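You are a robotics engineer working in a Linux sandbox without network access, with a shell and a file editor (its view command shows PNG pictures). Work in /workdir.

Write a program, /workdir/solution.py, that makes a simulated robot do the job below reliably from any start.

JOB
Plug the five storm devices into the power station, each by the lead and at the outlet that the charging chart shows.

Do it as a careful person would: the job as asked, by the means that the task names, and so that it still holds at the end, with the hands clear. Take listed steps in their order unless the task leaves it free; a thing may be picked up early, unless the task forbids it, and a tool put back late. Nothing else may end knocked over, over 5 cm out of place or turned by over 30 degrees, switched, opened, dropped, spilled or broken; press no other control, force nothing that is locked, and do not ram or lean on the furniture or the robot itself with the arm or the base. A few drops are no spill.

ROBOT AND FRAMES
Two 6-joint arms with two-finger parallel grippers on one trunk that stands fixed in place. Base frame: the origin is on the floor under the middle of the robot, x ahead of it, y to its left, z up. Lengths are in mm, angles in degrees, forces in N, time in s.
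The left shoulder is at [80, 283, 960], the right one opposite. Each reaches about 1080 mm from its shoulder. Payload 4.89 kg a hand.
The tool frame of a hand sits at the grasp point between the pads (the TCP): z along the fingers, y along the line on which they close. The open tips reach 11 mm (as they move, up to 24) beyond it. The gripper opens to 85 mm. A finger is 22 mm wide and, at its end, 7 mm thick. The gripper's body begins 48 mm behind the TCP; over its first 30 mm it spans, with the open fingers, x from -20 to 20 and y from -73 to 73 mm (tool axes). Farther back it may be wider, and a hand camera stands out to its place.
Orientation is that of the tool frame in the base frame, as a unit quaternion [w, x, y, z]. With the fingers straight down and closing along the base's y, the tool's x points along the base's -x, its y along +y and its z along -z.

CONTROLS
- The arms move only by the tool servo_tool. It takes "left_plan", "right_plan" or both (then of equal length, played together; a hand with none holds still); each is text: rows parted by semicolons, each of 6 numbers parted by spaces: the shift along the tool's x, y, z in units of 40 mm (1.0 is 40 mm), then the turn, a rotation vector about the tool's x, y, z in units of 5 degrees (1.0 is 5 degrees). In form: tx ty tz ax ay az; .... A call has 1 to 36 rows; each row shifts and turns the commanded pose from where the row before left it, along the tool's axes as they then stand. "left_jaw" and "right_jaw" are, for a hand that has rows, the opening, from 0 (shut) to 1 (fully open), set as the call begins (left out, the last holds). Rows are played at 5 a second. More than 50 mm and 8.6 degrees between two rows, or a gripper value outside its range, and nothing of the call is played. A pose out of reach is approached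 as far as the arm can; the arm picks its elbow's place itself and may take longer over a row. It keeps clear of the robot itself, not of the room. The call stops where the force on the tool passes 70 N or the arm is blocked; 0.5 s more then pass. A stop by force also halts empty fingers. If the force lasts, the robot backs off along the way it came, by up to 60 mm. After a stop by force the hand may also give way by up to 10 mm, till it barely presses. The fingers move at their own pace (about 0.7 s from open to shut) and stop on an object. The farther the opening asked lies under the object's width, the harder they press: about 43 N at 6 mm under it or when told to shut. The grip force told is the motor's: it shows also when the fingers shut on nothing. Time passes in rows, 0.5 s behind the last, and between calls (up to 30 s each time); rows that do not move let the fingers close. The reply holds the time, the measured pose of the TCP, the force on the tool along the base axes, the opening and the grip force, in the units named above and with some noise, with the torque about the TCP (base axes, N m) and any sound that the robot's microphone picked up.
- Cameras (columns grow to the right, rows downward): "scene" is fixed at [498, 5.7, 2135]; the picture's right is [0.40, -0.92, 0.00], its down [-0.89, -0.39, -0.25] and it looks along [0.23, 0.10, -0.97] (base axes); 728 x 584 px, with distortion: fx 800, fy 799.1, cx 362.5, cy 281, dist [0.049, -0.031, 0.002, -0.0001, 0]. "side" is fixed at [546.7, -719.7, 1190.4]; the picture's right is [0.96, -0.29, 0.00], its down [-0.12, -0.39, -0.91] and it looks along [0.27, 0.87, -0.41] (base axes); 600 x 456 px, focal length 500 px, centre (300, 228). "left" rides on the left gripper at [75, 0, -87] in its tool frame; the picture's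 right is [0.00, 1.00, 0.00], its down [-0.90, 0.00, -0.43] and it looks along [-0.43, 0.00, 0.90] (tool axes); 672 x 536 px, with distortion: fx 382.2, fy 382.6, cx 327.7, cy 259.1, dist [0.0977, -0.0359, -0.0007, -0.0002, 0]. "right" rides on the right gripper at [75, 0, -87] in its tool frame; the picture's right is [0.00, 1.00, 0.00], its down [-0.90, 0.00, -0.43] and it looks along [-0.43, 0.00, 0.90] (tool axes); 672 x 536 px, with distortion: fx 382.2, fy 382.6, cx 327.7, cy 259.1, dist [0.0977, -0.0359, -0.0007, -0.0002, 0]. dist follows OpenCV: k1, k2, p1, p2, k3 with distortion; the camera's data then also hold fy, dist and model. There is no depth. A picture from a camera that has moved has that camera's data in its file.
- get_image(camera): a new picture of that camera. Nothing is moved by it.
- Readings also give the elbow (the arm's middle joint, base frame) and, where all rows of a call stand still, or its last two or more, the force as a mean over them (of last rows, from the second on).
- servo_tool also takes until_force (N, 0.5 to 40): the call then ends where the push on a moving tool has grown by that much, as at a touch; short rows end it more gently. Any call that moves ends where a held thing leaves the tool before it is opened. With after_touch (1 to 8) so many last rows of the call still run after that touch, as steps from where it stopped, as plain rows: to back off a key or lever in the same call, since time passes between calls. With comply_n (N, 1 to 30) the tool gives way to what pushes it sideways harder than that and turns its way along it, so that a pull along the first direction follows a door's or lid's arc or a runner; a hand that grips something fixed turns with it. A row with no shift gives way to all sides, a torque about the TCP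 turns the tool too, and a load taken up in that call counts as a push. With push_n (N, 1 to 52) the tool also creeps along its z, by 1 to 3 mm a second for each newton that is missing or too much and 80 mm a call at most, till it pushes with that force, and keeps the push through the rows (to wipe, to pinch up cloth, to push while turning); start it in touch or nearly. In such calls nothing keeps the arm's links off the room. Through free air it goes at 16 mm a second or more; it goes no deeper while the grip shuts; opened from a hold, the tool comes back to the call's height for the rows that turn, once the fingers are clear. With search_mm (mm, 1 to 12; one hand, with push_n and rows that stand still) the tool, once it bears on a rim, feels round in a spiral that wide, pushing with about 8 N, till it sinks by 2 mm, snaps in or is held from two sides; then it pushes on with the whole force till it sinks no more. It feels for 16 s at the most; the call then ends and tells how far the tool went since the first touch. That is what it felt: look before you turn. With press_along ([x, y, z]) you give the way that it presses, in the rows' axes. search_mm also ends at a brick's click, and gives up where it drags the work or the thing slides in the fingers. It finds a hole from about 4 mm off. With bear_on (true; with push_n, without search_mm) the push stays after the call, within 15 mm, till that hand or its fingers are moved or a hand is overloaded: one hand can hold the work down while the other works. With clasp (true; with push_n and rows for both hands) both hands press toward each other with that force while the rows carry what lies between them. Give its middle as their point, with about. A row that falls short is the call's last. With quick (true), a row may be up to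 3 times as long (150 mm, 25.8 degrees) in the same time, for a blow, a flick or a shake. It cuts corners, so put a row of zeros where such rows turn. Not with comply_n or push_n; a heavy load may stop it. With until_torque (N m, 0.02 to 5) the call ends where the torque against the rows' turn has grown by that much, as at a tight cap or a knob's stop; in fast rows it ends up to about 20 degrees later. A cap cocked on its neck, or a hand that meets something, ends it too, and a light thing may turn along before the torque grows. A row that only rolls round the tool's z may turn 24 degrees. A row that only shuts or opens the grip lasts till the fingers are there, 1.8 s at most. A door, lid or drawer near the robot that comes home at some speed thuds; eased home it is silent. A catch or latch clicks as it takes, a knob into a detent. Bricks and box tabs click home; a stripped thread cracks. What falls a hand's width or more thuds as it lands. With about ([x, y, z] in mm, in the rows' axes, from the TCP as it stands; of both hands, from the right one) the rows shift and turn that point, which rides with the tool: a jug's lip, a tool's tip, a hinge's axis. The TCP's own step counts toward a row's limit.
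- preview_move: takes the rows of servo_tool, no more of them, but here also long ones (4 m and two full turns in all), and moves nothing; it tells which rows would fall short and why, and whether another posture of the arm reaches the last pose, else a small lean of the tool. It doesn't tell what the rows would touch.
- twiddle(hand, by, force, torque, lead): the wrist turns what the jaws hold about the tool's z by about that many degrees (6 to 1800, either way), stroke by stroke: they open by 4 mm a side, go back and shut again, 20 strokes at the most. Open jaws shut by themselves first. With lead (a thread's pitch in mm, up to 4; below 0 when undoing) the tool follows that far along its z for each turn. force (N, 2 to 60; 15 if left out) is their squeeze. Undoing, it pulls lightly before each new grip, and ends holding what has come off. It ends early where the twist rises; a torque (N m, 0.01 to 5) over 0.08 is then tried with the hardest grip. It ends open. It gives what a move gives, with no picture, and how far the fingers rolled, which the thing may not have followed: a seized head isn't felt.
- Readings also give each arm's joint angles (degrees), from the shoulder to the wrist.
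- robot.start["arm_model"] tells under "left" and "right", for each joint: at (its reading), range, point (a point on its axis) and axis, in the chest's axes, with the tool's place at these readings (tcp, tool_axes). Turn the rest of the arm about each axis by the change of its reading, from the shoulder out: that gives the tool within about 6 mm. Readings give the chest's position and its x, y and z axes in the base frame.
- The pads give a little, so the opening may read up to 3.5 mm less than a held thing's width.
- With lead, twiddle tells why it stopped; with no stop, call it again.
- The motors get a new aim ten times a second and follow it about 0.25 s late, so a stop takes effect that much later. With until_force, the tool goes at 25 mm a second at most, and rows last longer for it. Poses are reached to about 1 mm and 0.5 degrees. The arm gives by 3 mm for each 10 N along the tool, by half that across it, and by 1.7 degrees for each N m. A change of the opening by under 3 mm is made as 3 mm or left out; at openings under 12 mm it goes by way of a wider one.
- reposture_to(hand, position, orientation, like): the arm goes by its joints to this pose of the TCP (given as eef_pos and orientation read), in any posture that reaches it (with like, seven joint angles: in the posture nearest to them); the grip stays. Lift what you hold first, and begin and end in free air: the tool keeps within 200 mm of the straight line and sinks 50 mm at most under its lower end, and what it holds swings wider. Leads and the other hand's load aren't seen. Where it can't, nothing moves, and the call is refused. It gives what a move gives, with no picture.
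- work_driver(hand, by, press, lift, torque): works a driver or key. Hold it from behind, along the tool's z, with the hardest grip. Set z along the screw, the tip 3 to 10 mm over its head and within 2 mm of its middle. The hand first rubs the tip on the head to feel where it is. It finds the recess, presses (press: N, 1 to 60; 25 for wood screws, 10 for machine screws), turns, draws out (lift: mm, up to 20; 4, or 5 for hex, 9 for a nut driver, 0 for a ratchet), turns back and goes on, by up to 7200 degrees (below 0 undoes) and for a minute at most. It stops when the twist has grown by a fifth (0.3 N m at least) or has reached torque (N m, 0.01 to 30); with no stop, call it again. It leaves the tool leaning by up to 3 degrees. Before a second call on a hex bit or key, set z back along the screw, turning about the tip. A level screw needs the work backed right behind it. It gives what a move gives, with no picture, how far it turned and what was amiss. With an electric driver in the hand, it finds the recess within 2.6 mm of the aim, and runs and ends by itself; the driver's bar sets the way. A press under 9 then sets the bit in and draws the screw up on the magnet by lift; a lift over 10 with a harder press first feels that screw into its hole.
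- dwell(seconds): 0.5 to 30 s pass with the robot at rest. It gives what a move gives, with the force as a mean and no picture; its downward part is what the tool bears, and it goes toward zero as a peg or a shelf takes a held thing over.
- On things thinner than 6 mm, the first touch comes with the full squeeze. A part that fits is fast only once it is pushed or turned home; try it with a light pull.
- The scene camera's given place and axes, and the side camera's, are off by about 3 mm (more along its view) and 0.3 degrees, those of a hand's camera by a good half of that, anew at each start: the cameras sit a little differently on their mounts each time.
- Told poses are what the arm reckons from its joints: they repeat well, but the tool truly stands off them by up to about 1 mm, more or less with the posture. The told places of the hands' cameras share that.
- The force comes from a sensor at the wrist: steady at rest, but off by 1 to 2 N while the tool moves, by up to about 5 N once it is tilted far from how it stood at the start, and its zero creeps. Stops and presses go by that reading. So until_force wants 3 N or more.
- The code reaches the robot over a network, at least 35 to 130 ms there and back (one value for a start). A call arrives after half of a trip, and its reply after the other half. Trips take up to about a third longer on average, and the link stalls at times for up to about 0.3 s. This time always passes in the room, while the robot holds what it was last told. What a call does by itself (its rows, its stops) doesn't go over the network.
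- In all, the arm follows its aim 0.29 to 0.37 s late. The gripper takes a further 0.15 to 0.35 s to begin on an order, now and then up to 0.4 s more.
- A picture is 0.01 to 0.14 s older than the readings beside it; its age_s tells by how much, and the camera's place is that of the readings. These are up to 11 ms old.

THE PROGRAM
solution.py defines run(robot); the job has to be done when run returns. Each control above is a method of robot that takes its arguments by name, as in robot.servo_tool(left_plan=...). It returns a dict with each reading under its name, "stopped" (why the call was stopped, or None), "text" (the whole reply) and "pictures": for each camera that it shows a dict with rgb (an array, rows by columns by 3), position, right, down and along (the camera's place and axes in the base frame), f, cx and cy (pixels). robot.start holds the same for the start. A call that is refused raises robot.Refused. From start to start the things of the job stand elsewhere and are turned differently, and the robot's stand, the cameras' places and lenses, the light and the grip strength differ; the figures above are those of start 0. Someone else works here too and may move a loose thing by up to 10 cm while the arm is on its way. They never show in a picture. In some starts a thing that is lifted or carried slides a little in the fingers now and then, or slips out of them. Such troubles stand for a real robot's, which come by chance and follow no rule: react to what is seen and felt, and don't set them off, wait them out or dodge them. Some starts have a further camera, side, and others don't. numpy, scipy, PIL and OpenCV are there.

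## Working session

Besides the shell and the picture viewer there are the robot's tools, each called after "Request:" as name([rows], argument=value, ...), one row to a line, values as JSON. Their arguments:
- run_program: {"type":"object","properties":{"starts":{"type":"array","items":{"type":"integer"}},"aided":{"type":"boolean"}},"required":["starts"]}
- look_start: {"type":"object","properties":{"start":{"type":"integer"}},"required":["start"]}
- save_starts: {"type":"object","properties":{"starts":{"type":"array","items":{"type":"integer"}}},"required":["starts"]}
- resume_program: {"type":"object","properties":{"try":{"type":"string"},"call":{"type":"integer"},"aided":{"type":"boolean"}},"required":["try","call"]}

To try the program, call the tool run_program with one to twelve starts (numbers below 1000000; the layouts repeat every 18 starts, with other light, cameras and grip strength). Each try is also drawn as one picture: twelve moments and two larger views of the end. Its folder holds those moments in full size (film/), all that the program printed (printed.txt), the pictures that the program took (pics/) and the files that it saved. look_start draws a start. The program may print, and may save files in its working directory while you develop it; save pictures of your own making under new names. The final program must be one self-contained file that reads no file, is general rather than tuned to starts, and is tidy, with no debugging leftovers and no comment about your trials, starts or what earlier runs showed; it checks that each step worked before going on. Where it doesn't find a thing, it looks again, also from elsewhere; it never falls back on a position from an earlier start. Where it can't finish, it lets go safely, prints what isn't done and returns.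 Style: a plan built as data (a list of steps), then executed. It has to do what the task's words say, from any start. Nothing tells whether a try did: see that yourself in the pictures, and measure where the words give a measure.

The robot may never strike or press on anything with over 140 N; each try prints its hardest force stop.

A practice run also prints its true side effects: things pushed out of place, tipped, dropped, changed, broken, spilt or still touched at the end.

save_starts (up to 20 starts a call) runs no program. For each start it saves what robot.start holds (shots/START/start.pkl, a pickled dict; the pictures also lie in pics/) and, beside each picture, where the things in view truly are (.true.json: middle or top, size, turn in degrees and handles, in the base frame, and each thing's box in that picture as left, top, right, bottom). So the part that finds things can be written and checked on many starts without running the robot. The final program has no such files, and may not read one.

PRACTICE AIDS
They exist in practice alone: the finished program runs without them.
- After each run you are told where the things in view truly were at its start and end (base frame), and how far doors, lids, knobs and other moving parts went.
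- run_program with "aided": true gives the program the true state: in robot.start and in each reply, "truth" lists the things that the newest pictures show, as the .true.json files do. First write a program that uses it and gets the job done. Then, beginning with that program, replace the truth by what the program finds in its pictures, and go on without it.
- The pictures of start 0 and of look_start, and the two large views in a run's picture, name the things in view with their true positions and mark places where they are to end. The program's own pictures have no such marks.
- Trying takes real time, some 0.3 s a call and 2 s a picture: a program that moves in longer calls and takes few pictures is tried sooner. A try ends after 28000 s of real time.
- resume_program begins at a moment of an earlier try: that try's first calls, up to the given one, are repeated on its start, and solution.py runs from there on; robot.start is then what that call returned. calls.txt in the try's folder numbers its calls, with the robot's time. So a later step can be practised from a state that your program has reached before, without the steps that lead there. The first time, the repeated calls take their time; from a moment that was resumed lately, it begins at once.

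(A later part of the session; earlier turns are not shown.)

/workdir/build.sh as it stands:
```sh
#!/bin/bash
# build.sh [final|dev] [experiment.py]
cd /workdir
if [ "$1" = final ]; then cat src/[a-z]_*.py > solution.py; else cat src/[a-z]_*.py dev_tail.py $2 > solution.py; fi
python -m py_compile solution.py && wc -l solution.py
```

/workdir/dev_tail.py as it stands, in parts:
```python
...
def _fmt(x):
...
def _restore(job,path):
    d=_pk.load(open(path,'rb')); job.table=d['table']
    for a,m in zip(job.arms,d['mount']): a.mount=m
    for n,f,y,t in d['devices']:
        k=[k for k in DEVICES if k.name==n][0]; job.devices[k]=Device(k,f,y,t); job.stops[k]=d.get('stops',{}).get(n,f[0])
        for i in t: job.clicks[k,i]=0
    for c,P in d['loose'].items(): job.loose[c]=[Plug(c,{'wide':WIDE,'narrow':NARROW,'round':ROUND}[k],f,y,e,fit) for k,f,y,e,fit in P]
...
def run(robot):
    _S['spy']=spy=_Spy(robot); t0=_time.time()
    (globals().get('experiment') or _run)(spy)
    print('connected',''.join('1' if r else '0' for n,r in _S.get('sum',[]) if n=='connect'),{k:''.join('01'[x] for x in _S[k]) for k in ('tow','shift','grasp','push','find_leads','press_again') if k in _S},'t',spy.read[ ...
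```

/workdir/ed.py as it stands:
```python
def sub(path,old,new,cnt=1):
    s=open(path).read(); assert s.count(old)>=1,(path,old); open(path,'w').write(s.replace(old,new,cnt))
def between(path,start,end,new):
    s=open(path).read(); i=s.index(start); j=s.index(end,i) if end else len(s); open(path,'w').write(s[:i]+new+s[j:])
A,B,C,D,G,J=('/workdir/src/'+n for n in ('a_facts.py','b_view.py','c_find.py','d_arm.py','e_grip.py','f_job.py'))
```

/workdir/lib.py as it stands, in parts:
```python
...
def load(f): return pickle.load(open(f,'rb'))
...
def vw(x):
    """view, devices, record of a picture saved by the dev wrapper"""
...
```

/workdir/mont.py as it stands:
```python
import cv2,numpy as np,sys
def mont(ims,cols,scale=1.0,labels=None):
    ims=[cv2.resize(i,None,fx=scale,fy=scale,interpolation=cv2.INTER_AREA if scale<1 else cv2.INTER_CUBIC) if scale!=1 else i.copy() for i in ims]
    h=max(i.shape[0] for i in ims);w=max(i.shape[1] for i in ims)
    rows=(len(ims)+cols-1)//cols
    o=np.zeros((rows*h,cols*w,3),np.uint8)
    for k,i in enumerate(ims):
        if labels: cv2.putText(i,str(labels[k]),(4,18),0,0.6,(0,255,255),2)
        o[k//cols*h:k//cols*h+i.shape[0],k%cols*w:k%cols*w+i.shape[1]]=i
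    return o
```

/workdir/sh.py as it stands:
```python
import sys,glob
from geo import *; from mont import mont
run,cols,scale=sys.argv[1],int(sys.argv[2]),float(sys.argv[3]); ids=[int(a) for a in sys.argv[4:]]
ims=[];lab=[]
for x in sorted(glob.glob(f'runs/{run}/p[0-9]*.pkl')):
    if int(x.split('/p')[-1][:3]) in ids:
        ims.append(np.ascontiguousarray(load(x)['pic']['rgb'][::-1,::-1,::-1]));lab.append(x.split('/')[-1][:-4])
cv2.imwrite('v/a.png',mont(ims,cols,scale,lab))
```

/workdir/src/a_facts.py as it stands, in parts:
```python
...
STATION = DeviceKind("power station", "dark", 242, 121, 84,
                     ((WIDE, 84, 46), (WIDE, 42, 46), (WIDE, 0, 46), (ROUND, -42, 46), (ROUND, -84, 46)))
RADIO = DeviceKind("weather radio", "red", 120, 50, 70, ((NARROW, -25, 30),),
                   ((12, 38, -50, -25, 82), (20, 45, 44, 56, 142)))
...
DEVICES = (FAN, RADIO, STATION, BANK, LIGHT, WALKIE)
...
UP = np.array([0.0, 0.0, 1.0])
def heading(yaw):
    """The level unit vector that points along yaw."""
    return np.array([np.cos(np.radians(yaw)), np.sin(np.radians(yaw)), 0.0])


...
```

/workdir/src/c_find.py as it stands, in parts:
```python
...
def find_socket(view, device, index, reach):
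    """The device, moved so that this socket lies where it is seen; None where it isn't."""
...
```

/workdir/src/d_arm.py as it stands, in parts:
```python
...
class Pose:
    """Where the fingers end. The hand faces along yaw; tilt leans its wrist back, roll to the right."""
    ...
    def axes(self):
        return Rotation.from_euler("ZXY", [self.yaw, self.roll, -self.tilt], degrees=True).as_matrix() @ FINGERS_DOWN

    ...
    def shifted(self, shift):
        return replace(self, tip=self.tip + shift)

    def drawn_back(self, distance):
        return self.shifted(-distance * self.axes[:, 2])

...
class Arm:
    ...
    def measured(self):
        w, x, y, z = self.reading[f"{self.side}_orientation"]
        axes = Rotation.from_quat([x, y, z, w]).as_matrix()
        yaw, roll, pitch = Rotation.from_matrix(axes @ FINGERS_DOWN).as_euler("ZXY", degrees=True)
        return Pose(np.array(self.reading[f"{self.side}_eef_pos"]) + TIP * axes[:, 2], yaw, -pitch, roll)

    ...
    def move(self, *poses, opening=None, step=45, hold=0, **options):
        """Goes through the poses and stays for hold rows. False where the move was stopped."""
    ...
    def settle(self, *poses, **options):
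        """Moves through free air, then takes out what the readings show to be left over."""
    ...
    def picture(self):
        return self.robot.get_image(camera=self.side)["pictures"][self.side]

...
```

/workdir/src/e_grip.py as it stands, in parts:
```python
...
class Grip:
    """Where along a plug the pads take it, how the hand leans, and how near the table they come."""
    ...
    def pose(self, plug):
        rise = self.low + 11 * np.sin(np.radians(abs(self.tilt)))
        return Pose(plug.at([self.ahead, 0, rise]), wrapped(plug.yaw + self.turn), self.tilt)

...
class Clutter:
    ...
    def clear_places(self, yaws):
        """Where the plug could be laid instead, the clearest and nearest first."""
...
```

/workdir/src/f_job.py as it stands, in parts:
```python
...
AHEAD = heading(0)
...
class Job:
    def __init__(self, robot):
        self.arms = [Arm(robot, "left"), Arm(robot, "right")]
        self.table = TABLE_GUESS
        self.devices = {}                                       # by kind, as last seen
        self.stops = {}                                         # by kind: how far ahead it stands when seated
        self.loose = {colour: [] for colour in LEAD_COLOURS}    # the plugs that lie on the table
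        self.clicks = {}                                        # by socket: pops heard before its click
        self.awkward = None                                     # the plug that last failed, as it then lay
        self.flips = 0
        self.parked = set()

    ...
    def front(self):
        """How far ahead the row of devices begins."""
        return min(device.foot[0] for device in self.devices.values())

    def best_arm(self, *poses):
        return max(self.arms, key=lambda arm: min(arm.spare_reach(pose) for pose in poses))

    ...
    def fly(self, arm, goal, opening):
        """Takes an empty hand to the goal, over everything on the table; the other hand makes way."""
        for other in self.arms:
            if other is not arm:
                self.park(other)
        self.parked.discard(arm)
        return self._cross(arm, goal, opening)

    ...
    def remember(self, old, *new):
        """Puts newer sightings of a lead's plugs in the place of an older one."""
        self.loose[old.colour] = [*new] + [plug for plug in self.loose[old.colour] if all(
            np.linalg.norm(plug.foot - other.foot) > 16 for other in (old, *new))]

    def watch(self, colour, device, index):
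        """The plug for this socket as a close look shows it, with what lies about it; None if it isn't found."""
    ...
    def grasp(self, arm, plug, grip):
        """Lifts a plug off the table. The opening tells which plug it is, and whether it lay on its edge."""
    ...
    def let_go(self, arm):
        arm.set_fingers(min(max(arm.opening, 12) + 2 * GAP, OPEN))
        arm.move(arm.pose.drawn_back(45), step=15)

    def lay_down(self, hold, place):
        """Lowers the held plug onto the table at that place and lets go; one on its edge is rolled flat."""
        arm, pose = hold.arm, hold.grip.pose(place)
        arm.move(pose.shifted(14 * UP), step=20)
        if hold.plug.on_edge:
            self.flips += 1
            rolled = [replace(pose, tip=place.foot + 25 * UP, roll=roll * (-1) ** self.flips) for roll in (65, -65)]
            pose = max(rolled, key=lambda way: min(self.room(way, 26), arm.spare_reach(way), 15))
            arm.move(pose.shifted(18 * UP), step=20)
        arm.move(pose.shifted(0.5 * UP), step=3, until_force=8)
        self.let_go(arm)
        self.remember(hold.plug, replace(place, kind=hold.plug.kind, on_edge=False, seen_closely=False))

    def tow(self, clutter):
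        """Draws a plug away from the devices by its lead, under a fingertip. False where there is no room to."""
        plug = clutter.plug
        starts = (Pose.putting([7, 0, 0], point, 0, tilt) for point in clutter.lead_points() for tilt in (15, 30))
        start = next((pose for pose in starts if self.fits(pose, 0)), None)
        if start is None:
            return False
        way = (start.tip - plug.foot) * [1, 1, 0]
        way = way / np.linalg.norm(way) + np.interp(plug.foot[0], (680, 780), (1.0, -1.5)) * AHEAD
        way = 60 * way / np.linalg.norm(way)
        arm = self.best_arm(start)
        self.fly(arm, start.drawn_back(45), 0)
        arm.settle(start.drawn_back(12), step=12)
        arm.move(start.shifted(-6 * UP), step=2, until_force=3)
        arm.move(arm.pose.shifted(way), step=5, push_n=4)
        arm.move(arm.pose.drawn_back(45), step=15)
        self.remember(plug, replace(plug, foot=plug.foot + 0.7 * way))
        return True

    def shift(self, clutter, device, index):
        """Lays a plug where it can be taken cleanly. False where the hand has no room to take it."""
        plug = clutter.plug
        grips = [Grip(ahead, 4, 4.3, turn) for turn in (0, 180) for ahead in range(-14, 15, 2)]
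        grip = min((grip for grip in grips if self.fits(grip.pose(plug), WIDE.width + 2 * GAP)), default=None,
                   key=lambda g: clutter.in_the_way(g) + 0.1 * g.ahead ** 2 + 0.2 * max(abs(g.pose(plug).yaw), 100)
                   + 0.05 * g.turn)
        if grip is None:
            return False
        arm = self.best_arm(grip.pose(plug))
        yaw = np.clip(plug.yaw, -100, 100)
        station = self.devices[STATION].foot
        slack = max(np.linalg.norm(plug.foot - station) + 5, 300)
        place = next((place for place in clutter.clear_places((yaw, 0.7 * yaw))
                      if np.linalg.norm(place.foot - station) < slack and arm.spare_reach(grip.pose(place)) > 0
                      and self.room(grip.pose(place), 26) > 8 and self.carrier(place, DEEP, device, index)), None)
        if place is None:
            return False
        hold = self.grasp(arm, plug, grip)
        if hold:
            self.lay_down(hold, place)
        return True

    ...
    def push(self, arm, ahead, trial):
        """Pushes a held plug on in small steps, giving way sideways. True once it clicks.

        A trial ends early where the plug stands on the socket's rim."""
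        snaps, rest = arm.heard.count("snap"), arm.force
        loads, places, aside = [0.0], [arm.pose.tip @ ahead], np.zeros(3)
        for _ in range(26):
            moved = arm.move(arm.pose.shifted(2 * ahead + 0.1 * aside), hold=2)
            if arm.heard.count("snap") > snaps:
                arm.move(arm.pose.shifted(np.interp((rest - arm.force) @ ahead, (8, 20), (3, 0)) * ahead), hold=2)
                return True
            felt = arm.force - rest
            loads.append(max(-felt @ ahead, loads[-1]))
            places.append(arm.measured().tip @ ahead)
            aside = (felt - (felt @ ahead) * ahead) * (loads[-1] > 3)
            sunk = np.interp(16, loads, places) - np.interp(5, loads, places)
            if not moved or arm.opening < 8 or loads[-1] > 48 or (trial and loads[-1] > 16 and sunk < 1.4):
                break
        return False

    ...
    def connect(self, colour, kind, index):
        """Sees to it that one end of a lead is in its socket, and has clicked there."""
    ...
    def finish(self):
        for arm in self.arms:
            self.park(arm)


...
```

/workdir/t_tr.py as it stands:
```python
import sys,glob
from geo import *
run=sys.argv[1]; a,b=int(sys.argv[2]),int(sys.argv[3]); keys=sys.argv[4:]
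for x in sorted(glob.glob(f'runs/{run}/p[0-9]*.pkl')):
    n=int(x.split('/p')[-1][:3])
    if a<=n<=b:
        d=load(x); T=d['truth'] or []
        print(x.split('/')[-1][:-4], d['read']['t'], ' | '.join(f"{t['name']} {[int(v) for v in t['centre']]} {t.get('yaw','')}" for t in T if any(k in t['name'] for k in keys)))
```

Request:
resume_program(try="031_start43", call=329, aided=true)

```text
start 43: the program ran to its end; ended at 646 s after 42 calls; force stops 0; side effects: none; picture: runs/032_start43/film.png
truly, at the start (base frame, mm): red lead middle [784.0, 82.0, 742.0]; red wide plug middle [776.0, -160.0, 745.0], turned 178.0 degrees; red narrow plug middle [791.0, 322.0, 745.0], turned -2.0 degrees; blue lead middle [804.0, -123.0, 742.0]; blue wide plug middle [812.0, 148.0, 745.0], turned -2.0 degrees; blue narrow plug middle [795.0, -393.0, 745.0], turned 178.0 degrees; green lead middle [749.0, -177.0, 742.0]; green wide plug middle [701.0, 119.0, 745.0], turned 9.0 degrees; green narrow plug middle [794.0, -472.0, 745.0], turned -170.0 degrees; white lead middle [666.0, 3.0, 742.0]; white round plug middle [642.0, -298.0, 746.0], turned 175.0 degrees; white round plug middle [692.0, 303.0, 746.0], turned -5.0 degrees; orange lead middle [728.0, -158.0, 743.0]; orange round plug middle [775.0, 56.0, 746.0], turned -7.0 degrees; orange round plug middle [707.0, -376.0, 746.0], turned 178.0 degrees; searchlight middle [877.0, -288.0, 794.0], turned -89.0 degrees
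truly, at the end (base frame, mm): red lead middle [781.0, 109.0, 757.0]; red wide plug middle [856.0, 64.0, 786.0], turned -89.0 degrees; red narrow plug middle [781.0, 310.0, 747.0], turned 13.0 degrees; blue lead middle [738.0, -131.0, 752.0]; blue wide plug middle [856.0, 23.0, 786.0], turned -91.0 degrees; blue narrow plug middle [855.0, -202.0, 762.0], turned -90.0 degrees; green lead middle [726.0, -189.0, 748.0]; green wide plug middle [856.0, -19.0, 786.0], turned -90.0 degrees; green narrow plug middle [790.0, -446.0, 745.0], turned -171.0 degrees; white lead middle [677.0, 28.0, 750.0]; white round plug middle [857.0, -62.0, 786.0], turned -90.0 degrees; white round plug middle [690.0, 283.0, 746.0], turned -17.0 degrees; orange lead middle [709.0, -179.0, 754.0]; orange round plug middle [857.0, -103.0, 786.0], turned -90.0 degrees; orange round plug middle [709.0, -365.0, 746.0], turned -161.0 degrees; battery fan middle [916.0, 333.0, 821.0], turned -90.0 degrees
<red narrow EDGE [782.7 306.3] 94 fit 0.85> c0/0/0/0 [([783.0, 304.0, 747.0], 5.0)]
sweep 1
<red narrow EDGE [771.  306.8] 103 fit 0.84> c0/0/0/0 [([772.0, 305.0, 747.0], 8.0)]
sweep -1
<red narrow EDGE [781.2 311.5] 102 fit 0.83> c0/0/0/0 [([782.0, 309.0, 747.0], 9.0)]
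drag 1
<red narrow EDGE [780.7 311.4] 103 fit 0.86> c0/0/0/0 [([781.0, 309.0, 747.0], 10.0)]
drag -1
<red narrow EDGE [780.6 312.2] 103 fit 0.85> c0/0/0/0 [([781.0, 310.0, 747.0], 13.0)]
connected  {} t 645.6 pics 5 wall 70
```

```bash
cd /workdir; cat runs/032_start43/log.txt | cut -c1-220; python - <<'E'
from lib import *
d=load(glob.glob('runs/032_start43/p001*')[0])
print([t for t in d['truth'] if t['name']=='red narrow plug'])
E
python sh.py 032_start43 2 0.9 1 5
```

```text
  watch  -> <red narrow EDGE [782.7 306.3] 94 fit 0.85> c0/0/0/0 [#3 p1]
  watch  -> <red narrow EDGE [771.  306.8] 103 fit 0.84> c0/0/0/0 [#13 p2]
  watch  -> <red narrow EDGE [781.2 311.5] 102 fit 0.83> c0/0/0/0 [#21 p3]
   ! #26 left ['stopped in row 5 (left hand): the force on the tool changed by as much as was asked; the commanded pose now li'] F [-0.2, 0.2, 1.1] at [774.0, 310.0, 778.3]
     touch True [774.  310.  754.8] [-0.2  0.2  1.1]
   end [759.  306.2 750.7] [-0.9  0.1  0.7]
  watch  -> <red narrow EDGE [780.7 311.4] 103 fit 0.86> c0/0/0/0 [#31 p4]
   ! #37 left ['stopped in row 5 (left hand): the force on the tool changed by as much as was asked; the commanded pose now li'] F [-1.0, 0.4, 1.5] at [787.8, 313.2, 778.4]
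     touch True [787.7 313.2 754.9] [-1.   0.4  1.5]
   end [803.  316.8 750.1] [-1.4 -0.1  0.1]
  watch  -> <red narrow EDGE [780.6 312.2] 103 fit 0.85> c0/0/0/0 [#42 p5]
[{'name': 'red narrow plug', 'centre': [783.0, 304.0, 747.0], 'size': [14.0, 10.0, 44.0], 'yaw': 5.0, 'tilt': 90, 'foot_top_z': [740.0, 754.0]}]
```

View /workdir/v/a.png

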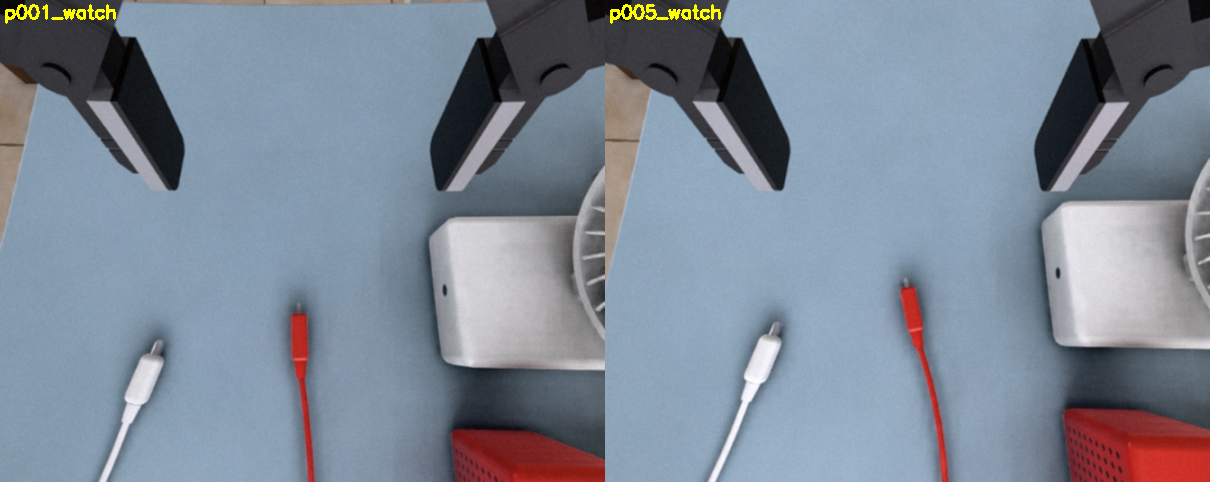

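```bash
cd /workdir && cat > ex/e4.py <<'E'
def _tr(robot):
    return [(t['centre'],t.get('foot_top_z')) for t in robot.truth if t['name']=='red narrow plug']
def drag(job,plug,side,off,length,push):
    way=heading(plug.yaw+90*side); yaw=(plug.yaw+180)%180-90
    start=Pose(plug.foot+off*way+(plug.kind.width)*UP,yaw)
    arm=job.best_arm(start); job.fly(arm,start.drawn_back(45),0); arm.settle(start.shifted(5*UP),step=12)
    arm.move(start.shifted(-4*UP),step=2,until_force=3)
    for _ in range(2):
        arm.move(arm.pose.shifted(length/2*way),step=2,push_n=push); arm.picture()
        print('   ',arm.measured().tip,arm.force,_tr(arm.robot))
    arm.move(arm.pose.drawn_back(45),step=15)
def experiment(robot):
    job=Job(robot); _restore(job,'/workdir/runs/031_start43/s0329.pkl')
    dev=job.devices[RADIO]
    for a in ((1,11,16,3),(-1,11,16,3),(1,0,20,4),(-1,0,20,4),None):
        c=job.watch('red',dev,0); print(_fmt(c),_tr(robot))
        if not c.plug.on_edge or a is None: break
        print(a); drag(job,c.plug,*a)
E
./build.sh dev ex/e4.py
```

```text
1440 solution.py
```

Request:
resume_program(try="031_start43", call=329, aided=true)

```text
start 43: the program ran to its end; ended at 656 s after 53 calls; force stops 0; side effects: none; picture: runs/033_start43/film.png
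truly, at the start (base frame, mm): red lead middle [784.0, 82.0, 742.0]; red wide plug middle [776.0, -160.0, 745.0], turned 178.0 degrees; red narrow plug middle [791.0, 322.0, 745.0], turned -2.0 degrees; blue lead middle [804.0, -123.0, 742.0]; blue wide plug middle [812.0, 148.0, 745.0], turned -2.0 degrees; blue narrow plug middle [795.0, -393.0, 745.0], turned 178.0 degrees; green lead middle [749.0, -177.0, 742.0]; green wide plug middle [701.0, 119.0, 745.0], turned 9.0 degrees; green narrow plug middle [794.0, -472.0, 745.0], turned -170.0 degrees; white lead middle [666.0, 3.0, 742.0]; white round plug middle [642.0, -298.0, 746.0], turned 175.0 degrees; white round plug middle [692.0, 303.0, 746.0], turned -5.0 degrees; orange lead middle [728.0, -158.0, 743.0]; orange round plug middle [775.0, 56.0, 746.0], turned -7.0 degrees; orange round plug middle [707.0, -376.0, 746.0], turned 178.0 degrees; searchlight middle [877.0, -288.0, 794.0], turned -89.0 degrees
truly, at the end (base frame, mm): red lead middle [780.0, 109.0, 757.0]; red wide plug middle [856.0, 64.0, 786.0], turned -89.0 degrees; red narrow plug middle [780.0, 310.0, 747.0], turned 16.0 degrees; blue lead middle [738.0, -131.0, 752.0]; blue wide plug middle [856.0, 23.0, 786.0], turned -90.0 degrees; blue narrow plug middle [855.0, -202.0, 762.0], turned -90.0 degrees; green lead middle [726.0, -189.0, 748.0]; green wide plug middle [856.0, -19.0, 786.0], turned -90.0 degrees; green narrow plug middle [790.0, -446.0, 745.0], turned -171.0 degrees; white lead middle [677.0, 28.0, 750.0]; white round plug middle [857.0, -62.0, 786.0], turned -90.0 degrees; white round plug middle [690.0, 283.0, 746.0], turned -17.0 degrees; orange lead middle [709.0, -179.0, 754.0]; orange round plug middle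 [857.0, -103.0, 786.0], turned -90.0 degrees; orange round plug middle [709.0, -365.0, 746.0], turned -161.0 degrees; battery fan middle [916.0, 333.0, 821.0], turned -90.0 degrees
<red narrow EDGE [782.8 306.2] 94 fit 0.84> c0/0/0/0 [([783.0, 304.0, 747.0], [740.0, 754.0])]
(1, 11, 16, 3)
    [763.9 304.3 754.6] [-0.9 -0.6  2.4] [([781.0, 304.0, 748.0], [740.0, 756.0])]
    [755.7 304.9 752.5] [0.1 0.3 0.6] [([780.0, 305.0, 747.0], [740.0, 754.0])]
<red narrow EDGE [779.8 307.4] 98 fit 0.86> c0/0/0/0 [([780.0, 305.0, 747.0], [740.0, 754.0])]
(-1, 11, 16, 3)
    [798.7 310.  755.4] [-0.5  1.1  3. ] [([785.0, 306.0, 748.0], [740.0, 757.0])]
    [806.4 311.2 753.4] [-0.7  0.3 -0.3] [([781.0, 307.0, 747.0], [740.0, 754.0])]
<red narrow EDGE [780.7 308.6] 101 fit 0.85> c0/0/0/0 [([781.0, 307.0, 747.0], [740.0, 754.0])]
(1, 0, 20, 4)
    [771.2 307.3 754.8] [1.  0.8 3. ] [([772.0, 306.0, 747.0], [740.0, 754.0])]
    [761.2 305.  754.9] [2.  1.6 5.3] [([762.0, 304.0, 747.0], [740.0, 754.0])]
<red narrow EDGE [761.4 306.6] 108 fit 0.82> c0/0/0/0 [([762.0, 304.0, 747.0], [740.0, 754.0])]
(-1, 0, 20, 4)
    [770.2 309.2 754.9] [-3.1 -1.   5.4] [([771.0, 307.0, 747.0], [740.0, 754.0])]
    [779.6 312.1 754.9] [-2.3 -0.4  3.5] [([781.0, 310.0, 747.0], [740.0, 754.0])]
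<red narrow EDGE [779.9 312. ] 107 fit 0.82> c0/0/0/0 [([780.0, 310.0, 747.0], [740.0, 754.0])]
connected  {} t 656.2 pics 13 wall 101
```

```bash
cd /workdir && cat > ex/e4.py <<'E'
def _tr(robot):
    return [(t['centre'],t.get('foot_top_z')) for t in robot.truth if t['name']=='red narrow plug']
def roll(job,plug,place,side,angle):
    grip=Grip(0,0,6.5); arm=job.best_arm(grip.pose(plug)); hold=job.grasp(arm,plug,grip)
    def show(s): arm.picture(); print('   ',s,arm.measured().tip,arm.force,arm.opening,_tr(arm.robot))
    pose=grip.pose(place); arm.move(pose.shifted(14*UP),step=20)
    pose=replace(pose,tip=place.foot+11*UP,roll=side*angle)
    away=-pose.axes[:,2]*[1,1,0]
    arm.move(pose.shifted(12*UP),step=20); arm.move(pose.shifted(-3*UP),step=2,until_force=3); show('down')
    arm.move(arm.pose.shifted(3*UP),opening=arm.opening+10,hold=5); show('open')
    arm.move(arm.pose.shifted(25*away),step=4); show('away')
    arm.move(replace(arm.pose.shifted(45*UP),roll=0),step=15)
def experiment(robot):
    job=Job(robot); _restore(job,'/workdir/runs/031_start43/s0329.pkl')
    dev=job.devices[RADIO]
    for a in ((94,-1,45),(0,1,45),(0,-1,45),None):
        c=job.watch('red',dev,0); print(_fmt(c),_tr(robot))
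        if not c.plug.on_edge or a is None: break
        place=next(c.clear_places((a[0],))); print(a,_fmt(place)); roll(job,c.plug,place,*a[1:]); job.remember(c.plug,place)
E
./build.sh dev ex/e4.py; python - <<'E'
from lib import *
print(-Pose(np.zeros(3),94,0,-45).axes[:,2])
E
```

```text
1441 solution.py
[-0.7 -0.   0.7]
```

Request:
resume_program(try="031_start43", call=329, aided=true)

```text
start 43: the program ran to its end; ended at 636 s after 42 calls; force stops 0; side effects: none; picture: runs/034_start43/film.png
truly, at the start (base frame, mm): red lead middle [784.0, 82.0, 742.0]; red wide plug middle [776.0, -160.0, 745.0], turned 178.0 degrees; red narrow plug middle [791.0, 322.0, 745.0], turned -2.0 degrees; blue lead middle [804.0, -123.0, 742.0]; blue wide plug middle [812.0, 148.0, 745.0], turned -2.0 degrees; blue narrow plug middle [795.0, -393.0, 745.0], turned 178.0 degrees; green lead middle [749.0, -177.0, 742.0]; green wide plug middle [701.0, 119.0, 745.0], turned 9.0 degrees; green narrow plug middle [794.0, -472.0, 745.0], turned -170.0 degrees; white lead middle [666.0, 3.0, 742.0]; white round plug middle [642.0, -298.0, 746.0], turned 175.0 degrees; white round plug middle [692.0, 303.0, 746.0], turned -5.0 degrees; orange lead middle [728.0, -158.0, 743.0]; orange round plug middle [775.0, 56.0, 746.0], turned -7.0 degrees; orange round plug middle [707.0, -376.0, 746.0], turned 178.0 degrees; searchlight middle [877.0, -288.0, 794.0], turned -89.0 degrees
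truly, at the end (base frame, mm): red lead middle [725.0, 152.0, 753.0]; red wide plug middle [856.0, 64.0, 786.0], turned -89.0 degrees; red narrow plug middle [788.0, 323.0, 745.0], turned -62.0 degrees; blue lead middle [738.0, -131.0, 752.0]; blue wide plug middle [856.0, 23.0, 786.0], turned -90.0 degrees; blue narrow plug middle [855.0, -202.0, 762.0], turned -90.0 degrees; green lead middle [726.0, -189.0, 748.0]; green wide plug middle [856.0, -19.0, 786.0], turned -90.0 degrees; green narrow plug middle [790.0, -446.0, 745.0], turned -171.0 degrees; white lead middle [677.0, 28.0, 750.0]; white round plug middle [857.0, -62.0, 786.0], turned -90.0 degrees; white round plug middle [690.0, 283.0, 746.0], turned -16.0 degrees; orange lead middle [709.0, -179.0, 754.0]; orange round plug middle [857.0, -103.0, 786.0], turned -90.0 degrees; orange round plug middle [709.0, -365.0, 746.0], turned -161.0 degrees; battery fan middle [916.0, 333.0, 821.0], turned -90.0 degrees
<red narrow EDGE [782.8 306.2] 94 fit 0.84> c0/0/0/0 [([783.0, 304.0, 747.0], [740.0, 754.0])]
(94, -1, 45) <red narrow EDGE [812.8 321.2] 94 fit 0.84>
    down [813.3 320.2 750. ] [0.2 1.3 1.6] 9.9 [([814.0, 318.0, 749.0], [741.0, 758.0])]
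    open [813.  320.4 752.3] [0.6 0.6 1.1] 20.1 [([816.0, 319.0, 747.0], [740.0, 754.0])]
    away [795.1 319.  752.9] [0.6 0.7 1.6] 19.7 [([816.0, 319.0, 747.0], [740.0, 754.0])]
<red narrow EDGE [815.9 321.4] 95 fit 0.83> c0/0/0/0 [([816.0, 319.0, 747.0], [740.0, 754.0])]
(0, 1, 45) <red narrow EDGE [785.9 321.4] 0 fit 0.83>
    down [786.1 321.4 749.5] [-1.2 -0.5 -0.7] 9.9 [([785.0, 320.0, 749.0], [741.0, 758.0])]
    open [786.1 321.6 752.4] [-1.4 -0.3 -1.2] 20.1 [([786.0, 323.0, 748.0], [740.0, 756.0])]
    away [785.7 304.  752.7] [-0.8 -0.3 -0.8] 19.7 [([788.0, 323.0, 745.0], [740.0, 750.0])]
<red narrow [788.7 324.8] 29 fit 0.88> c0/0/0/0 [([788.0, 323.0, 745.0], [740.0, 750.0])]
connected  {'grasp': '11'} t 635.6 pics 9 wall 79
```

```bash
cd /workdir && python - <<'E'
from ed import *
between(J,"    def lay_down(","    def tow(",'''    def lay_down(self, hold, place):
        """Lowers the held plug onto the table at that place and lets go."""
        arm, pose = hold.arm, hold.grip.pose(place)
        arm.move(pose.shifted(14 * UP), step=20)
        if hold.plug.on_edge:
            place = replace(place, foot=place.foot + min(self.front() - 85 - place.foot[0], 0) * AHEAD)
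            self.roll_flat(arm, Pose(place.foot + 23 * UP, tilt=pose.tilt))
        else:
            arm.move(pose.shifted(0.5 * UP), step=3, until_force=8)
            self.let_go(arm)
        self.remember(hold.plug, replace(place, kind=hold.plug.kind, on_edge=False, seen_closely=False))

    def roll_flat(self, arm, upright):
        """Tips a plug that is held on edge onto the table. The sides take turns: its lead's twist may bar one."""
        self.roll = -self.roll
        rolled = replace(upright, roll=self.roll)
        arm.move(upright, rolled, step=20)
        arm.move(rolled.shifted(-15 * UP), step=2, until_force=3)
        arm.move(arm.pose.shifted(3 * UP), opening=arm.opening + 10, hold=5)
        arm.move(arm.pose.shifted(-25 * rolled.axes[:, 2] * [1, 1, 0]), step=4)
        arm.move(replace(arm.pose.shifted(45 * UP), roll=0), step=15)

''')
sub(J,"        self.flips = 0\n","        self.roll = 45                                          # how a plug was last tipped off its edge\n")
sub(J,"        yaw = np.clip(plug.yaw, -100, 100)\n","        yaw = 0 if plug.on_edge else np.clip(plug.yaw, -100, 100)\n")
E
cat > ex/e5.py <<'E'
def experiment(robot):
    job=Job(robot); _restore(job,'/workdir/runs/031_start43/s0329.pkl')
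    job.connect('red',RADIO,0)
    job.finish()
E
./build.sh dev ex/e5.py; grep -A14 "== white power" runs/031_start63/log.txt | cut -c1-260 | head -14; python t_tr.py 031_start63 30 90 "white round" | cut -c1-140 | grep -E "\[85" | awk '{$2="";print}' | uniq -f1 | head
```

```text
1435 solution.py
== white power station 3 #242 t 445.6
  sight  -> <power station [867.5 -31.6] 0.2> [#244 p41]
  watch  -> <white round [ 716.6 -175. ] -85 fit 0.79> c0/0/95/0 [#246 p42]
     shut 11.9 [-1.4  0.7  3.8]
  grasp right <white round [ 716.6 -175. ] -85 fit 0.79> grip(-4,8,4.3,0.0) -> <hold right open 11.9 F [-0.7  1.   1.1]> [#256 p42]
  bring  ->  [#259 p43]
  push  -> True [#270 p43]
     curve 838.9(-1,0,2) 841.0(-1,0,1) 842.4(-2,-1,-0) 843.6(-5,-2,2) 844.3(-8,-2,2) 845.6(-12,-1,2) 846.2(-16,-2,3) 847.0(-20,-1,4) 850.1(-18,-2,4)* 850.1(-17,-2,4)
  press_home  -> clicked [#270 p43]
  insert  -> None [#273 p43]
  is_plugged white power station 3 -> True [#276 p44]
  connect  -> True [#276 p44]
== orange power station 4 #276 t 499.9
  sight  -> <power station [867.6 -31.7] 0.2> [#278 p45]
p044_is_plugged  white round plug [855, -74, 786] -90.0 | white round plug [695, 396, 746] -1.0
p067_bring  white round plug [855, -74, 786] -90.0 | white round plug [829, 335, 764] -89.0
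p069_sight  white round plug [855, -74, 786] -90.0 | white round plug [857, 335, 764] -90.0
```

Request:
resume_program(try="031_start43", call=329, aided=true)

```text
start 43: the program ran to its end; ended at 693 s after 68 calls; force stops 0; side effects: none; picture: runs/035_start43/film.png
truly, at the start (base frame, mm): red lead middle [784.0, 82.0, 742.0]; red wide plug middle [776.0, -160.0, 745.0], turned 178.0 degrees; red narrow plug middle [791.0, 322.0, 745.0], turned -2.0 degrees; blue lead middle [804.0, -123.0, 742.0]; blue wide plug middle [812.0, 148.0, 745.0], turned -2.0 degrees; blue narrow plug middle [795.0, -393.0, 745.0], turned 178.0 degrees; green lead middle [749.0, -177.0, 742.0]; green wide plug middle [701.0, 119.0, 745.0], turned 9.0 degrees; green narrow plug middle [794.0, -472.0, 745.0], turned -170.0 degrees; white lead middle [666.0, 3.0, 742.0]; white round plug middle [642.0, -298.0, 746.0], turned 175.0 degrees; white round plug middle [692.0, 303.0, 746.0], turned -5.0 degrees; orange lead middle [728.0, -158.0, 743.0]; orange round plug middle [775.0, 56.0, 746.0], turned -7.0 degrees; orange round plug middle [707.0, -376.0, 746.0], turned 178.0 degrees; searchlight middle [877.0, -288.0, 794.0], turned -89.0 degrees
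truly, at the end (base frame, mm): red lead middle [739.0, 100.0, 760.0]; red wide plug middle [856.0, 64.0, 786.0], turned -90.0 degrees; red narrow plug middle [855.0, 170.0, 770.0], turned -90.0 degrees; blue lead middle [738.0, -131.0, 752.0]; blue wide plug middle [856.0, 23.0, 786.0], turned -90.0 degrees; blue narrow plug middle [855.0, -202.0, 762.0], turned -90.0 degrees; green lead middle [726.0, -189.0, 748.0]; green wide plug middle [856.0, -19.0, 786.0], turned -90.0 degrees; green narrow plug middle [790.0, -446.0, 745.0], turned -171.0 degrees; white lead middle [677.0, 28.0, 750.0]; white round plug middle [857.0, -62.0, 786.0], turned -89.0 degrees; white round plug middle [690.0, 282.0, 746.0], turned -18.0 degrees; orange lead middle [709.0, -179.0, 754.0]; orange round plug middle [857.0, -103.0, 786.0], turned -90.0 degrees; orange round plug middle [709.0, -365.0, 746.0], turned -161.0 degrees
connected 1 {'shift': '11', 'grasp': '111', 'push': '1'} t 692.5 pics 6 wall 166
```

```bash
cd /workdir && grep -c "leant" runs/035_start43/log.txt; python - <<'E'
from ed import *
sub(J,"np.interp((rest - arm.force) @ ahead, (8, 20), (3, 0))","np.interp((rest - arm.force) @ ahead, (22, 40), (3, 0))")
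E
cat > ex/e5.py <<'E'
def experiment(robot):
    job=Job(robot); _restore(job,'/workdir/runs/031_start63/s0242.pkl')
    job.connect('white',STATION,3)
E
./build.sh dev ex/e5.py; grep -h "curve" runs/031*/log.txt | grep '\*' | awk '{print $(NF-1), $NF}' | sed 's/,[^ ]*//g' | sort -t'(' -k2 -n | awk 'NR%6==1' | tr '\n' ';'
```

```text
0
1434 solution.py
852.4(-22 852.4(-22;851.3(-18 851.3(-21;853.4(-17 853.4(-17;851.6(-16 852.5(-17;852.2(-16 852.3(-16;851.2(-15 851.3(-20;852.4(-15 852.3(-20;851.8(-14 852.9(-15;851.3(-13 851.3(-19;850.2(-12 851.6(-15;852.2(-12 852.3(-17;851.7(-11 851.8(-17;853.8(-11 853.8(-18;851.2(-10 851.8(-16;851.8(-10 852.3(-17;852.5(-10 853.6(-14;901.1(-10 902.5(-15;851.4(-9 851.6(-18;901.7(-9 902.3(-14;852.0(-8 852.5(-16;
```

Request:
resume_program(try="031_start63", call=242, aided=true)

```text
start 63: the program ran to its end; ended at 505 s after 37 calls; force stops 0; side effects: none; picture: runs/036_start63/film.png
truly, at the start (base frame, mm): red lead middle [815.0, 150.0, 742.0]; red wide plug middle [769.0, -80.0, 746.0], turned 151.0 degrees; red narrow plug middle [834.0, 388.0, 745.0], turned -7.0 degrees; blue lead middle [770.0, -54.0, 743.0]; blue wide plug middle [834.0, 209.0, 746.0], turned -12.0 degrees; blue narrow plug middle [723.0, -318.0, 745.0], turned 168.0 degrees; green lead middle [802.0, -194.0, 742.0]; green wide plug middle [771.0, 105.0, 745.0], turned 0.0 degrees; green narrow plug middle [836.0, -493.0, 745.0], turned -174.0 degrees; white lead middle [706.0, 126.0, 742.0]; white round plug middle [718.0, -176.0, 746.0], turned -178.0 degrees; white round plug middle [695.0, 428.0, 746.0], turned 2.0 degrees; orange lead middle [646.0, -134.0, 742.0]; orange round plug middle [613.0, 85.0,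 746.0], turned 9.0 degrees; orange round plug middle [680.0, -353.0, 746.0], turned -171.0 degrees; searchlight middle [899.0, -286.0, 794.0], turned -80.0 degrees
truly, at the end (base frame, mm): red lead middle [784.0, 108.0, 757.0]; red wide plug middle [856.0, 52.0, 786.0], turned -89.0 degrees; red narrow plug middle [808.0, 318.0, 747.0], turned -2.0 degrees; blue lead middle [731.0, -107.0, 759.0]; blue wide plug middle [856.0, 10.0, 786.0], turned -90.0 degrees; blue narrow plug middle [724.0, -345.0, 745.0], turned 162.0 degrees; green lead middle [761.0, -195.0, 751.0]; green wide plug middle [856.0, -32.0, 786.0], turned -91.0 degrees; green narrow plug middle [832.0, -462.0, 745.0], turned -171.0 degrees; white lead middle [702.0, 111.0, 752.0]; white round plug middle [857.0, -74.0, 786.0], turned -90.0 degrees; white round plug middle [695.0, 396.0, 746.0], turned -1.0 degrees; orange lead middle [646.0, -134.0, 742.0]; orange round plug middle [613.0, 85.0, 746.0], turned 9.0 degrees; orange round plug middle [680.0, -353.0, 746.0], turned -171.0 degrees; power station middle [930.0, -32.0, 782.0], turned -90.0 degrees
connected 1 {'grasp': '1', 'push': '1'} t 504.4 pics 4 wall 114
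```

```bash
cd /workdir && grep curve runs/036_start63/log.txt | cut -c1-250; cat > t_mv.py <<'E'
from lib import *
import sys,re
from multiprocessing import Pool
def one(run):
    last={}; out=[]; log=open(run+'/log.txt').read()
    nb=ns=0
    for x in sorted(glob.glob(run+'/p[0-9]*.pkl')):
        d=load(x)
        for t in d['truth'] or []:
            if any(t['name']==k.name for k in DEVICES):
                c=np.array(t['centre'][:2]); o=last.get(t['name'])
                if o is not None and (abs(c[1]-o[1])>14 or c[0]-o[0]<-6): out.append(f"{run[5:]} {x.split('/')[-1][:-4]} {t['name']} {o}->{c}")
                last[t['name']]=c
        if x.endswith('bring.pkl'):
            n=int(x.split('/p')[-1][:3]); i=re.search(r'bring  -> .*p%d\]'%n,log)
            if not i: continue
            h=re.findall(r'== \w+ (.*) (\d) #',log[:i.start()])[-1]
            v,D,_=vw(x); dev=[D[k] for k in D if k.name==h[0]][0]
            s=find_socket(v,dev,int(h[1]),(6,6)); nb+=1; ns+=s is not None
            if s is None: out.append(f"unseen {x} {h}")
    return out,nb,ns
R=sorted(sum((glob.glob(f'runs/{a}*') for a in sys.argv[1:]),[]))
with Pool(2) as P: O=P.map(one,R)
for o in O:
    for l in o[0]: print(l)
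print(sum(o[1] for o in O),sum(o[2] for o in O))
E
python t_mv.py 025 026 028 031
```

```text
     curve 840.3(-1,1,1) 842.2(-0,0,-0) 843.0(-3,-0,-0) 844.2(-7,-0,2) 845.1(-11,-1,2) 846.1(-14,-2,3) 846.4(-16,-0,2) 847.3(-20,-2,2) 850.2(-17,-2,2)* 851.6(-24,-2,2)
025_start24 p067_press_home battery fan [912. 446.]->[889. 444.]
026_start43 p074_is_plugged power station [930. -19.]->[907.  -3.]
unseen runs/028_start44/p036_bring.pkl ('power station', '0')
209 208
```

```bash
cd /workdir && cat > t_mv2.py <<'E'
from lib import *
import sys,re
from multiprocessing import Pool
def one(run):
    seen={}; out=[]
    for x in sorted(glob.glob(run+'/p[0-9]*.pkl')):
        d=load(x); n=int(x.split('/p')[-1][:3]); tag=x.split('/')[-1][5:-4]
        if tag=='sight': break
        for t in d['truth'] or []:
            if 'plug' in t['name'] and 'round' in t['name']: continue
            c=np.array(t['centre'][:2]); o=seen.get(t['name'])
            dev=any(t['name']==k.name for k in DEVICES)
            if o is not None and (np.linalg.norm(c-o)>12 and not dev or dev and (abs(c[1]-o[1])>10 or c[0]<o[0]-4)): out.append(f"{run[5:]} p{n} {tag} {t['name']} {o}->{c}")
            seen[t['name']]=c
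    return out
R=sorted(sum((glob.glob(f'runs/{a}*') for a in sys.argv[1:]),[]))
with Pool(2) as P: O=P.map(one,R)
for o in O:
    for l in o: print(l)
E
python t_mv2.py 022 025 026 028 031 | head -30; grep -h -B1 "grasp.*None" runs/02[2568]*/log.txt runs/031*/log.txt | grep shut | awk '{print $2}' | sort -n | uniq -c | tr '\n' ';'; grep -c "held thing left" runs/02[2568]*/log.txt runs/031*/log.txt | grep -v ":0"
```

```text
      6 9.9;runs/028_start44/log.txt:1
runs/031_start44/log.txt:1
```

```bash
cd /workdir && cat > t_mv3.py <<'E'
from lib import *
import sys,re
from multiprocessing import Pool
def one(run):
    out=[]; prev=None
    for x in sorted(glob.glob(run+'/p[0-9]*.pkl')):
        d=load(x); n=int(x.split('/p')[-1][:3]); tag=x.split('/')[-1][5:-4]
        cur={}
        for t in d['truth'] or []:
            if 'plug' in t['name']: cur.setdefault(t['name'],[]).append(np.array(t['centre']))
        # moves with no handling in between
        if prev and prev[0]==n-1 and (prev[1],tag) in (('sight','watch'),('is_plugged','sight'),('sight','find_leads'),('find_leads','find_leads'),('find_leads','watch'),('find_leads','sight'),('locate','find_leads')):
            for k in cur:
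                if k in prev[2] and len(prev[2][k])==len(cur[k]):
                    dd=max(min(np.linalg.norm(a-b) for b in prev[2][k]) for a in cur[k])
                    if dd>8 and ('round' not in k or len(cur[k])==2): out.append(f"{run[5:]} p{n} {prev[1]}>{tag} {k} {prev[2][k]}->{cur[k]}")
        prev=(n,tag,cur)
    return out
R=sorted(sum((glob.glob(f'runs/{a}*') for a in sys.argv[1:]),[]))
with Pool(2) as P: O=P.map(one,R)
for o in O:
    for l in o: print(l)
E
python t_mv3.py 022 025 026 028 031 | cut -c1-200 | head -30
```

```text
(no output)
```

```bash
cd /workdir && ls shots | tr '\n' ' '; ls shots/7 shots/7/pics; python - <<'E'
from lib import *
import json
def st(n):
    T={}
    for f in glob.glob(f'shots/{n}/**/*.true.json',recursive=True):
        J=json.load(open(f)); J=J if isinstance(J,list) else next(v for v in J.values() if isinstance(v,list))
        for t in J: T.setdefault(t['name'],[]).append(t.get('centre') or t.get('middle'))
    return T
for run in sorted(glob.glob('runs/02[568]*')+glob.glob('runs/031*')):
    n=int(run.split('start')[1]); S=st(n%18); seen={}
    for x in sorted(glob.glob(run+'/p[0-9]*.pkl'))[:9]:
        for t in load(x)['truth'] or []: seen.setdefault(t['name'],t['centre'])
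    bad=[(k,v,S[k][0]) for k,v in seen.items() if k in S and min(np.linalg.norm(np.array(v)-s) for s in S[k])>6]
    print(n,len(S),len(seen),bad[:3],end=' | ')
E
```

```text
0 1 10 11 12 13 14 15 16 17 18 19 2 20 21 22 23 24 25 26 27 28 29 3 30 31 32 33 34 35 36 37 4 5 6 7 8 9 shots/7:
pics
start.pkl

shots/7/pics:
000_left.json
000_left.png
000_left.true.json
000_right.json
000_right.png
000_right.true.json
000_scene.json
000_scene.png
000_scene.true.json
000_side.json
000_side.png
000_side.true.json
20 14 18 [] | 23 14 18 [] | 24 13 17 [] | 27 14 18 [] | 29 14 18 [] | 33 13 17 [] | 29 14 18 [] | 36 14 17 [] | 37 14 18 [] | 39 13 18 [] | 40 14 18 [] | 43 14 18 [] | 41 14 18 [] | 42 13 17 [] | 44 14 17 [] | 45 14 18 [] | 46 14 18 [] | 47 14 18 [] | 48 13 18 [] | 49 14 18 [] | 50 14 18 [] | 51 13 17 [] | 52 14 18 [] | 53 14 18 [] | 43 14 18 [] | 44 14 17 [] | 46 14 18 [] | 56 14 18 [] | 57 13 18 [] | 58 14 18 [] | 59 14 18 [] | 60 13 17 [] | 63 14 18 [] | 66 13 18 [] | 69 13 17 [] | 71 14 18 [] | 
```

```bash
cd /workdir && cat > t_disp.py <<'E'
from lib import *
import sys
for run in sorted(sum((glob.glob(f'runs/{a}*') for a in sys.argv[1:]),[])):
    n=int(run.split('start')[1]); first={}; last={}
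    for x in sorted(glob.glob(run+'/p[0-9]*.pkl')):
        for t in load(x)['truth'] or []:
            if any(t['name']==k.name for k in DEVICES): first.setdefault(t['name'],t); last[t['name']]=t
    print(n,f'L{n%18}',' '.join(f"{k.split()[-1][:5]} {np.linalg.norm(np.array(last[k]['centre'])-first[k]['centre']):.0f}/{last[k]['yaw']-first[k]['yaw']:.0f}" for k in sorted(first)))
E
python t_disp.py 026 028 031_start56 031_start44
```

```text
29 L11 fan 45/-1 bank 28/5 stati 11/-4 searc 1/0 walki 7/2 radio 17/3
36 L0 fan 5/6 bank 0/0 stati 1/0 searc 12/3 walki 14/9 radio 17/6
37 L1 fan 5/-4 bank 0/0 stati 14/-1 searc 33/-1 walki 6/4 radio 1/0
39 L3 fan 10/-1 bank 7/2 stati 1/0 searc 9/4 walki 1/0 radio 1/0
40 L4 fan 5/5 bank 20/6 stati 1/0 searc 21/2 walki 6/-6 radio 17/2
43 L7 fan 27/7 bank 0/0 stati 20/-15 searc 44/-1 walki 17/-1 radio 1/0
41 L5 fan 37/-15 bank 20/-5 stati 8/-2 searc 12/0 walki 15/3 radio 8/1
42 L6 fan 7/-10 bank 11/-3 stati 7/-2 searc 1/0 walki 12/5 radio 1/0
44 L8 fan 51/0 bank 0/0 stati 0/0 searc 22/7 walki 21/4 radio 1/1
45 L9 fan 1/0 bank 0/0 stati 14/3 searc 22/-10 walki 1/2 radio 18/2
46 L10 fan 11/-2 bank 0/0 stati 7/-2 searc 24/-7 walki 11/9 radio 15/-3
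47 L11 fan 45/-1 bank 28/5 stati 11/-4 searc 0/0 walki 7/2 radio 17/3
48 L12 fan 25/-6 bank 0/0 stati 16/-6 searc 30/0 walki 6/8 radio 23/-3
49 L13 fan 35/-18 bank 26/0 stati 17/0 searc 1/0 walki 11/14 radio 1/0
50 L14 fan 41/-15 bank 8/3 stati 1/0 searc 0/0 walki 15/5 radio 11/-6
51 L15 fan 14/-3 bank 1/-1 stati 26/4 searc 37/-5 walki 19/3 radio 17/0
52 L16 fan 30/-7 bank 14/4 stati 1/0 searc 9/3 walki 14/10 radio 1/0
53 L17 fan 1/0 bank 0/0 stati 19/2 searc 26/-5 walki 24/11 radio 14/1
44 L8 fan 51/0 bank 0/0 stati 0/0 searc 21/6 walki 21/4 radio 1/0
56 L2 fan 5/3 bank 0/0 stati 19/4 searc 21/6 walki 25/11 radio 19/12
```

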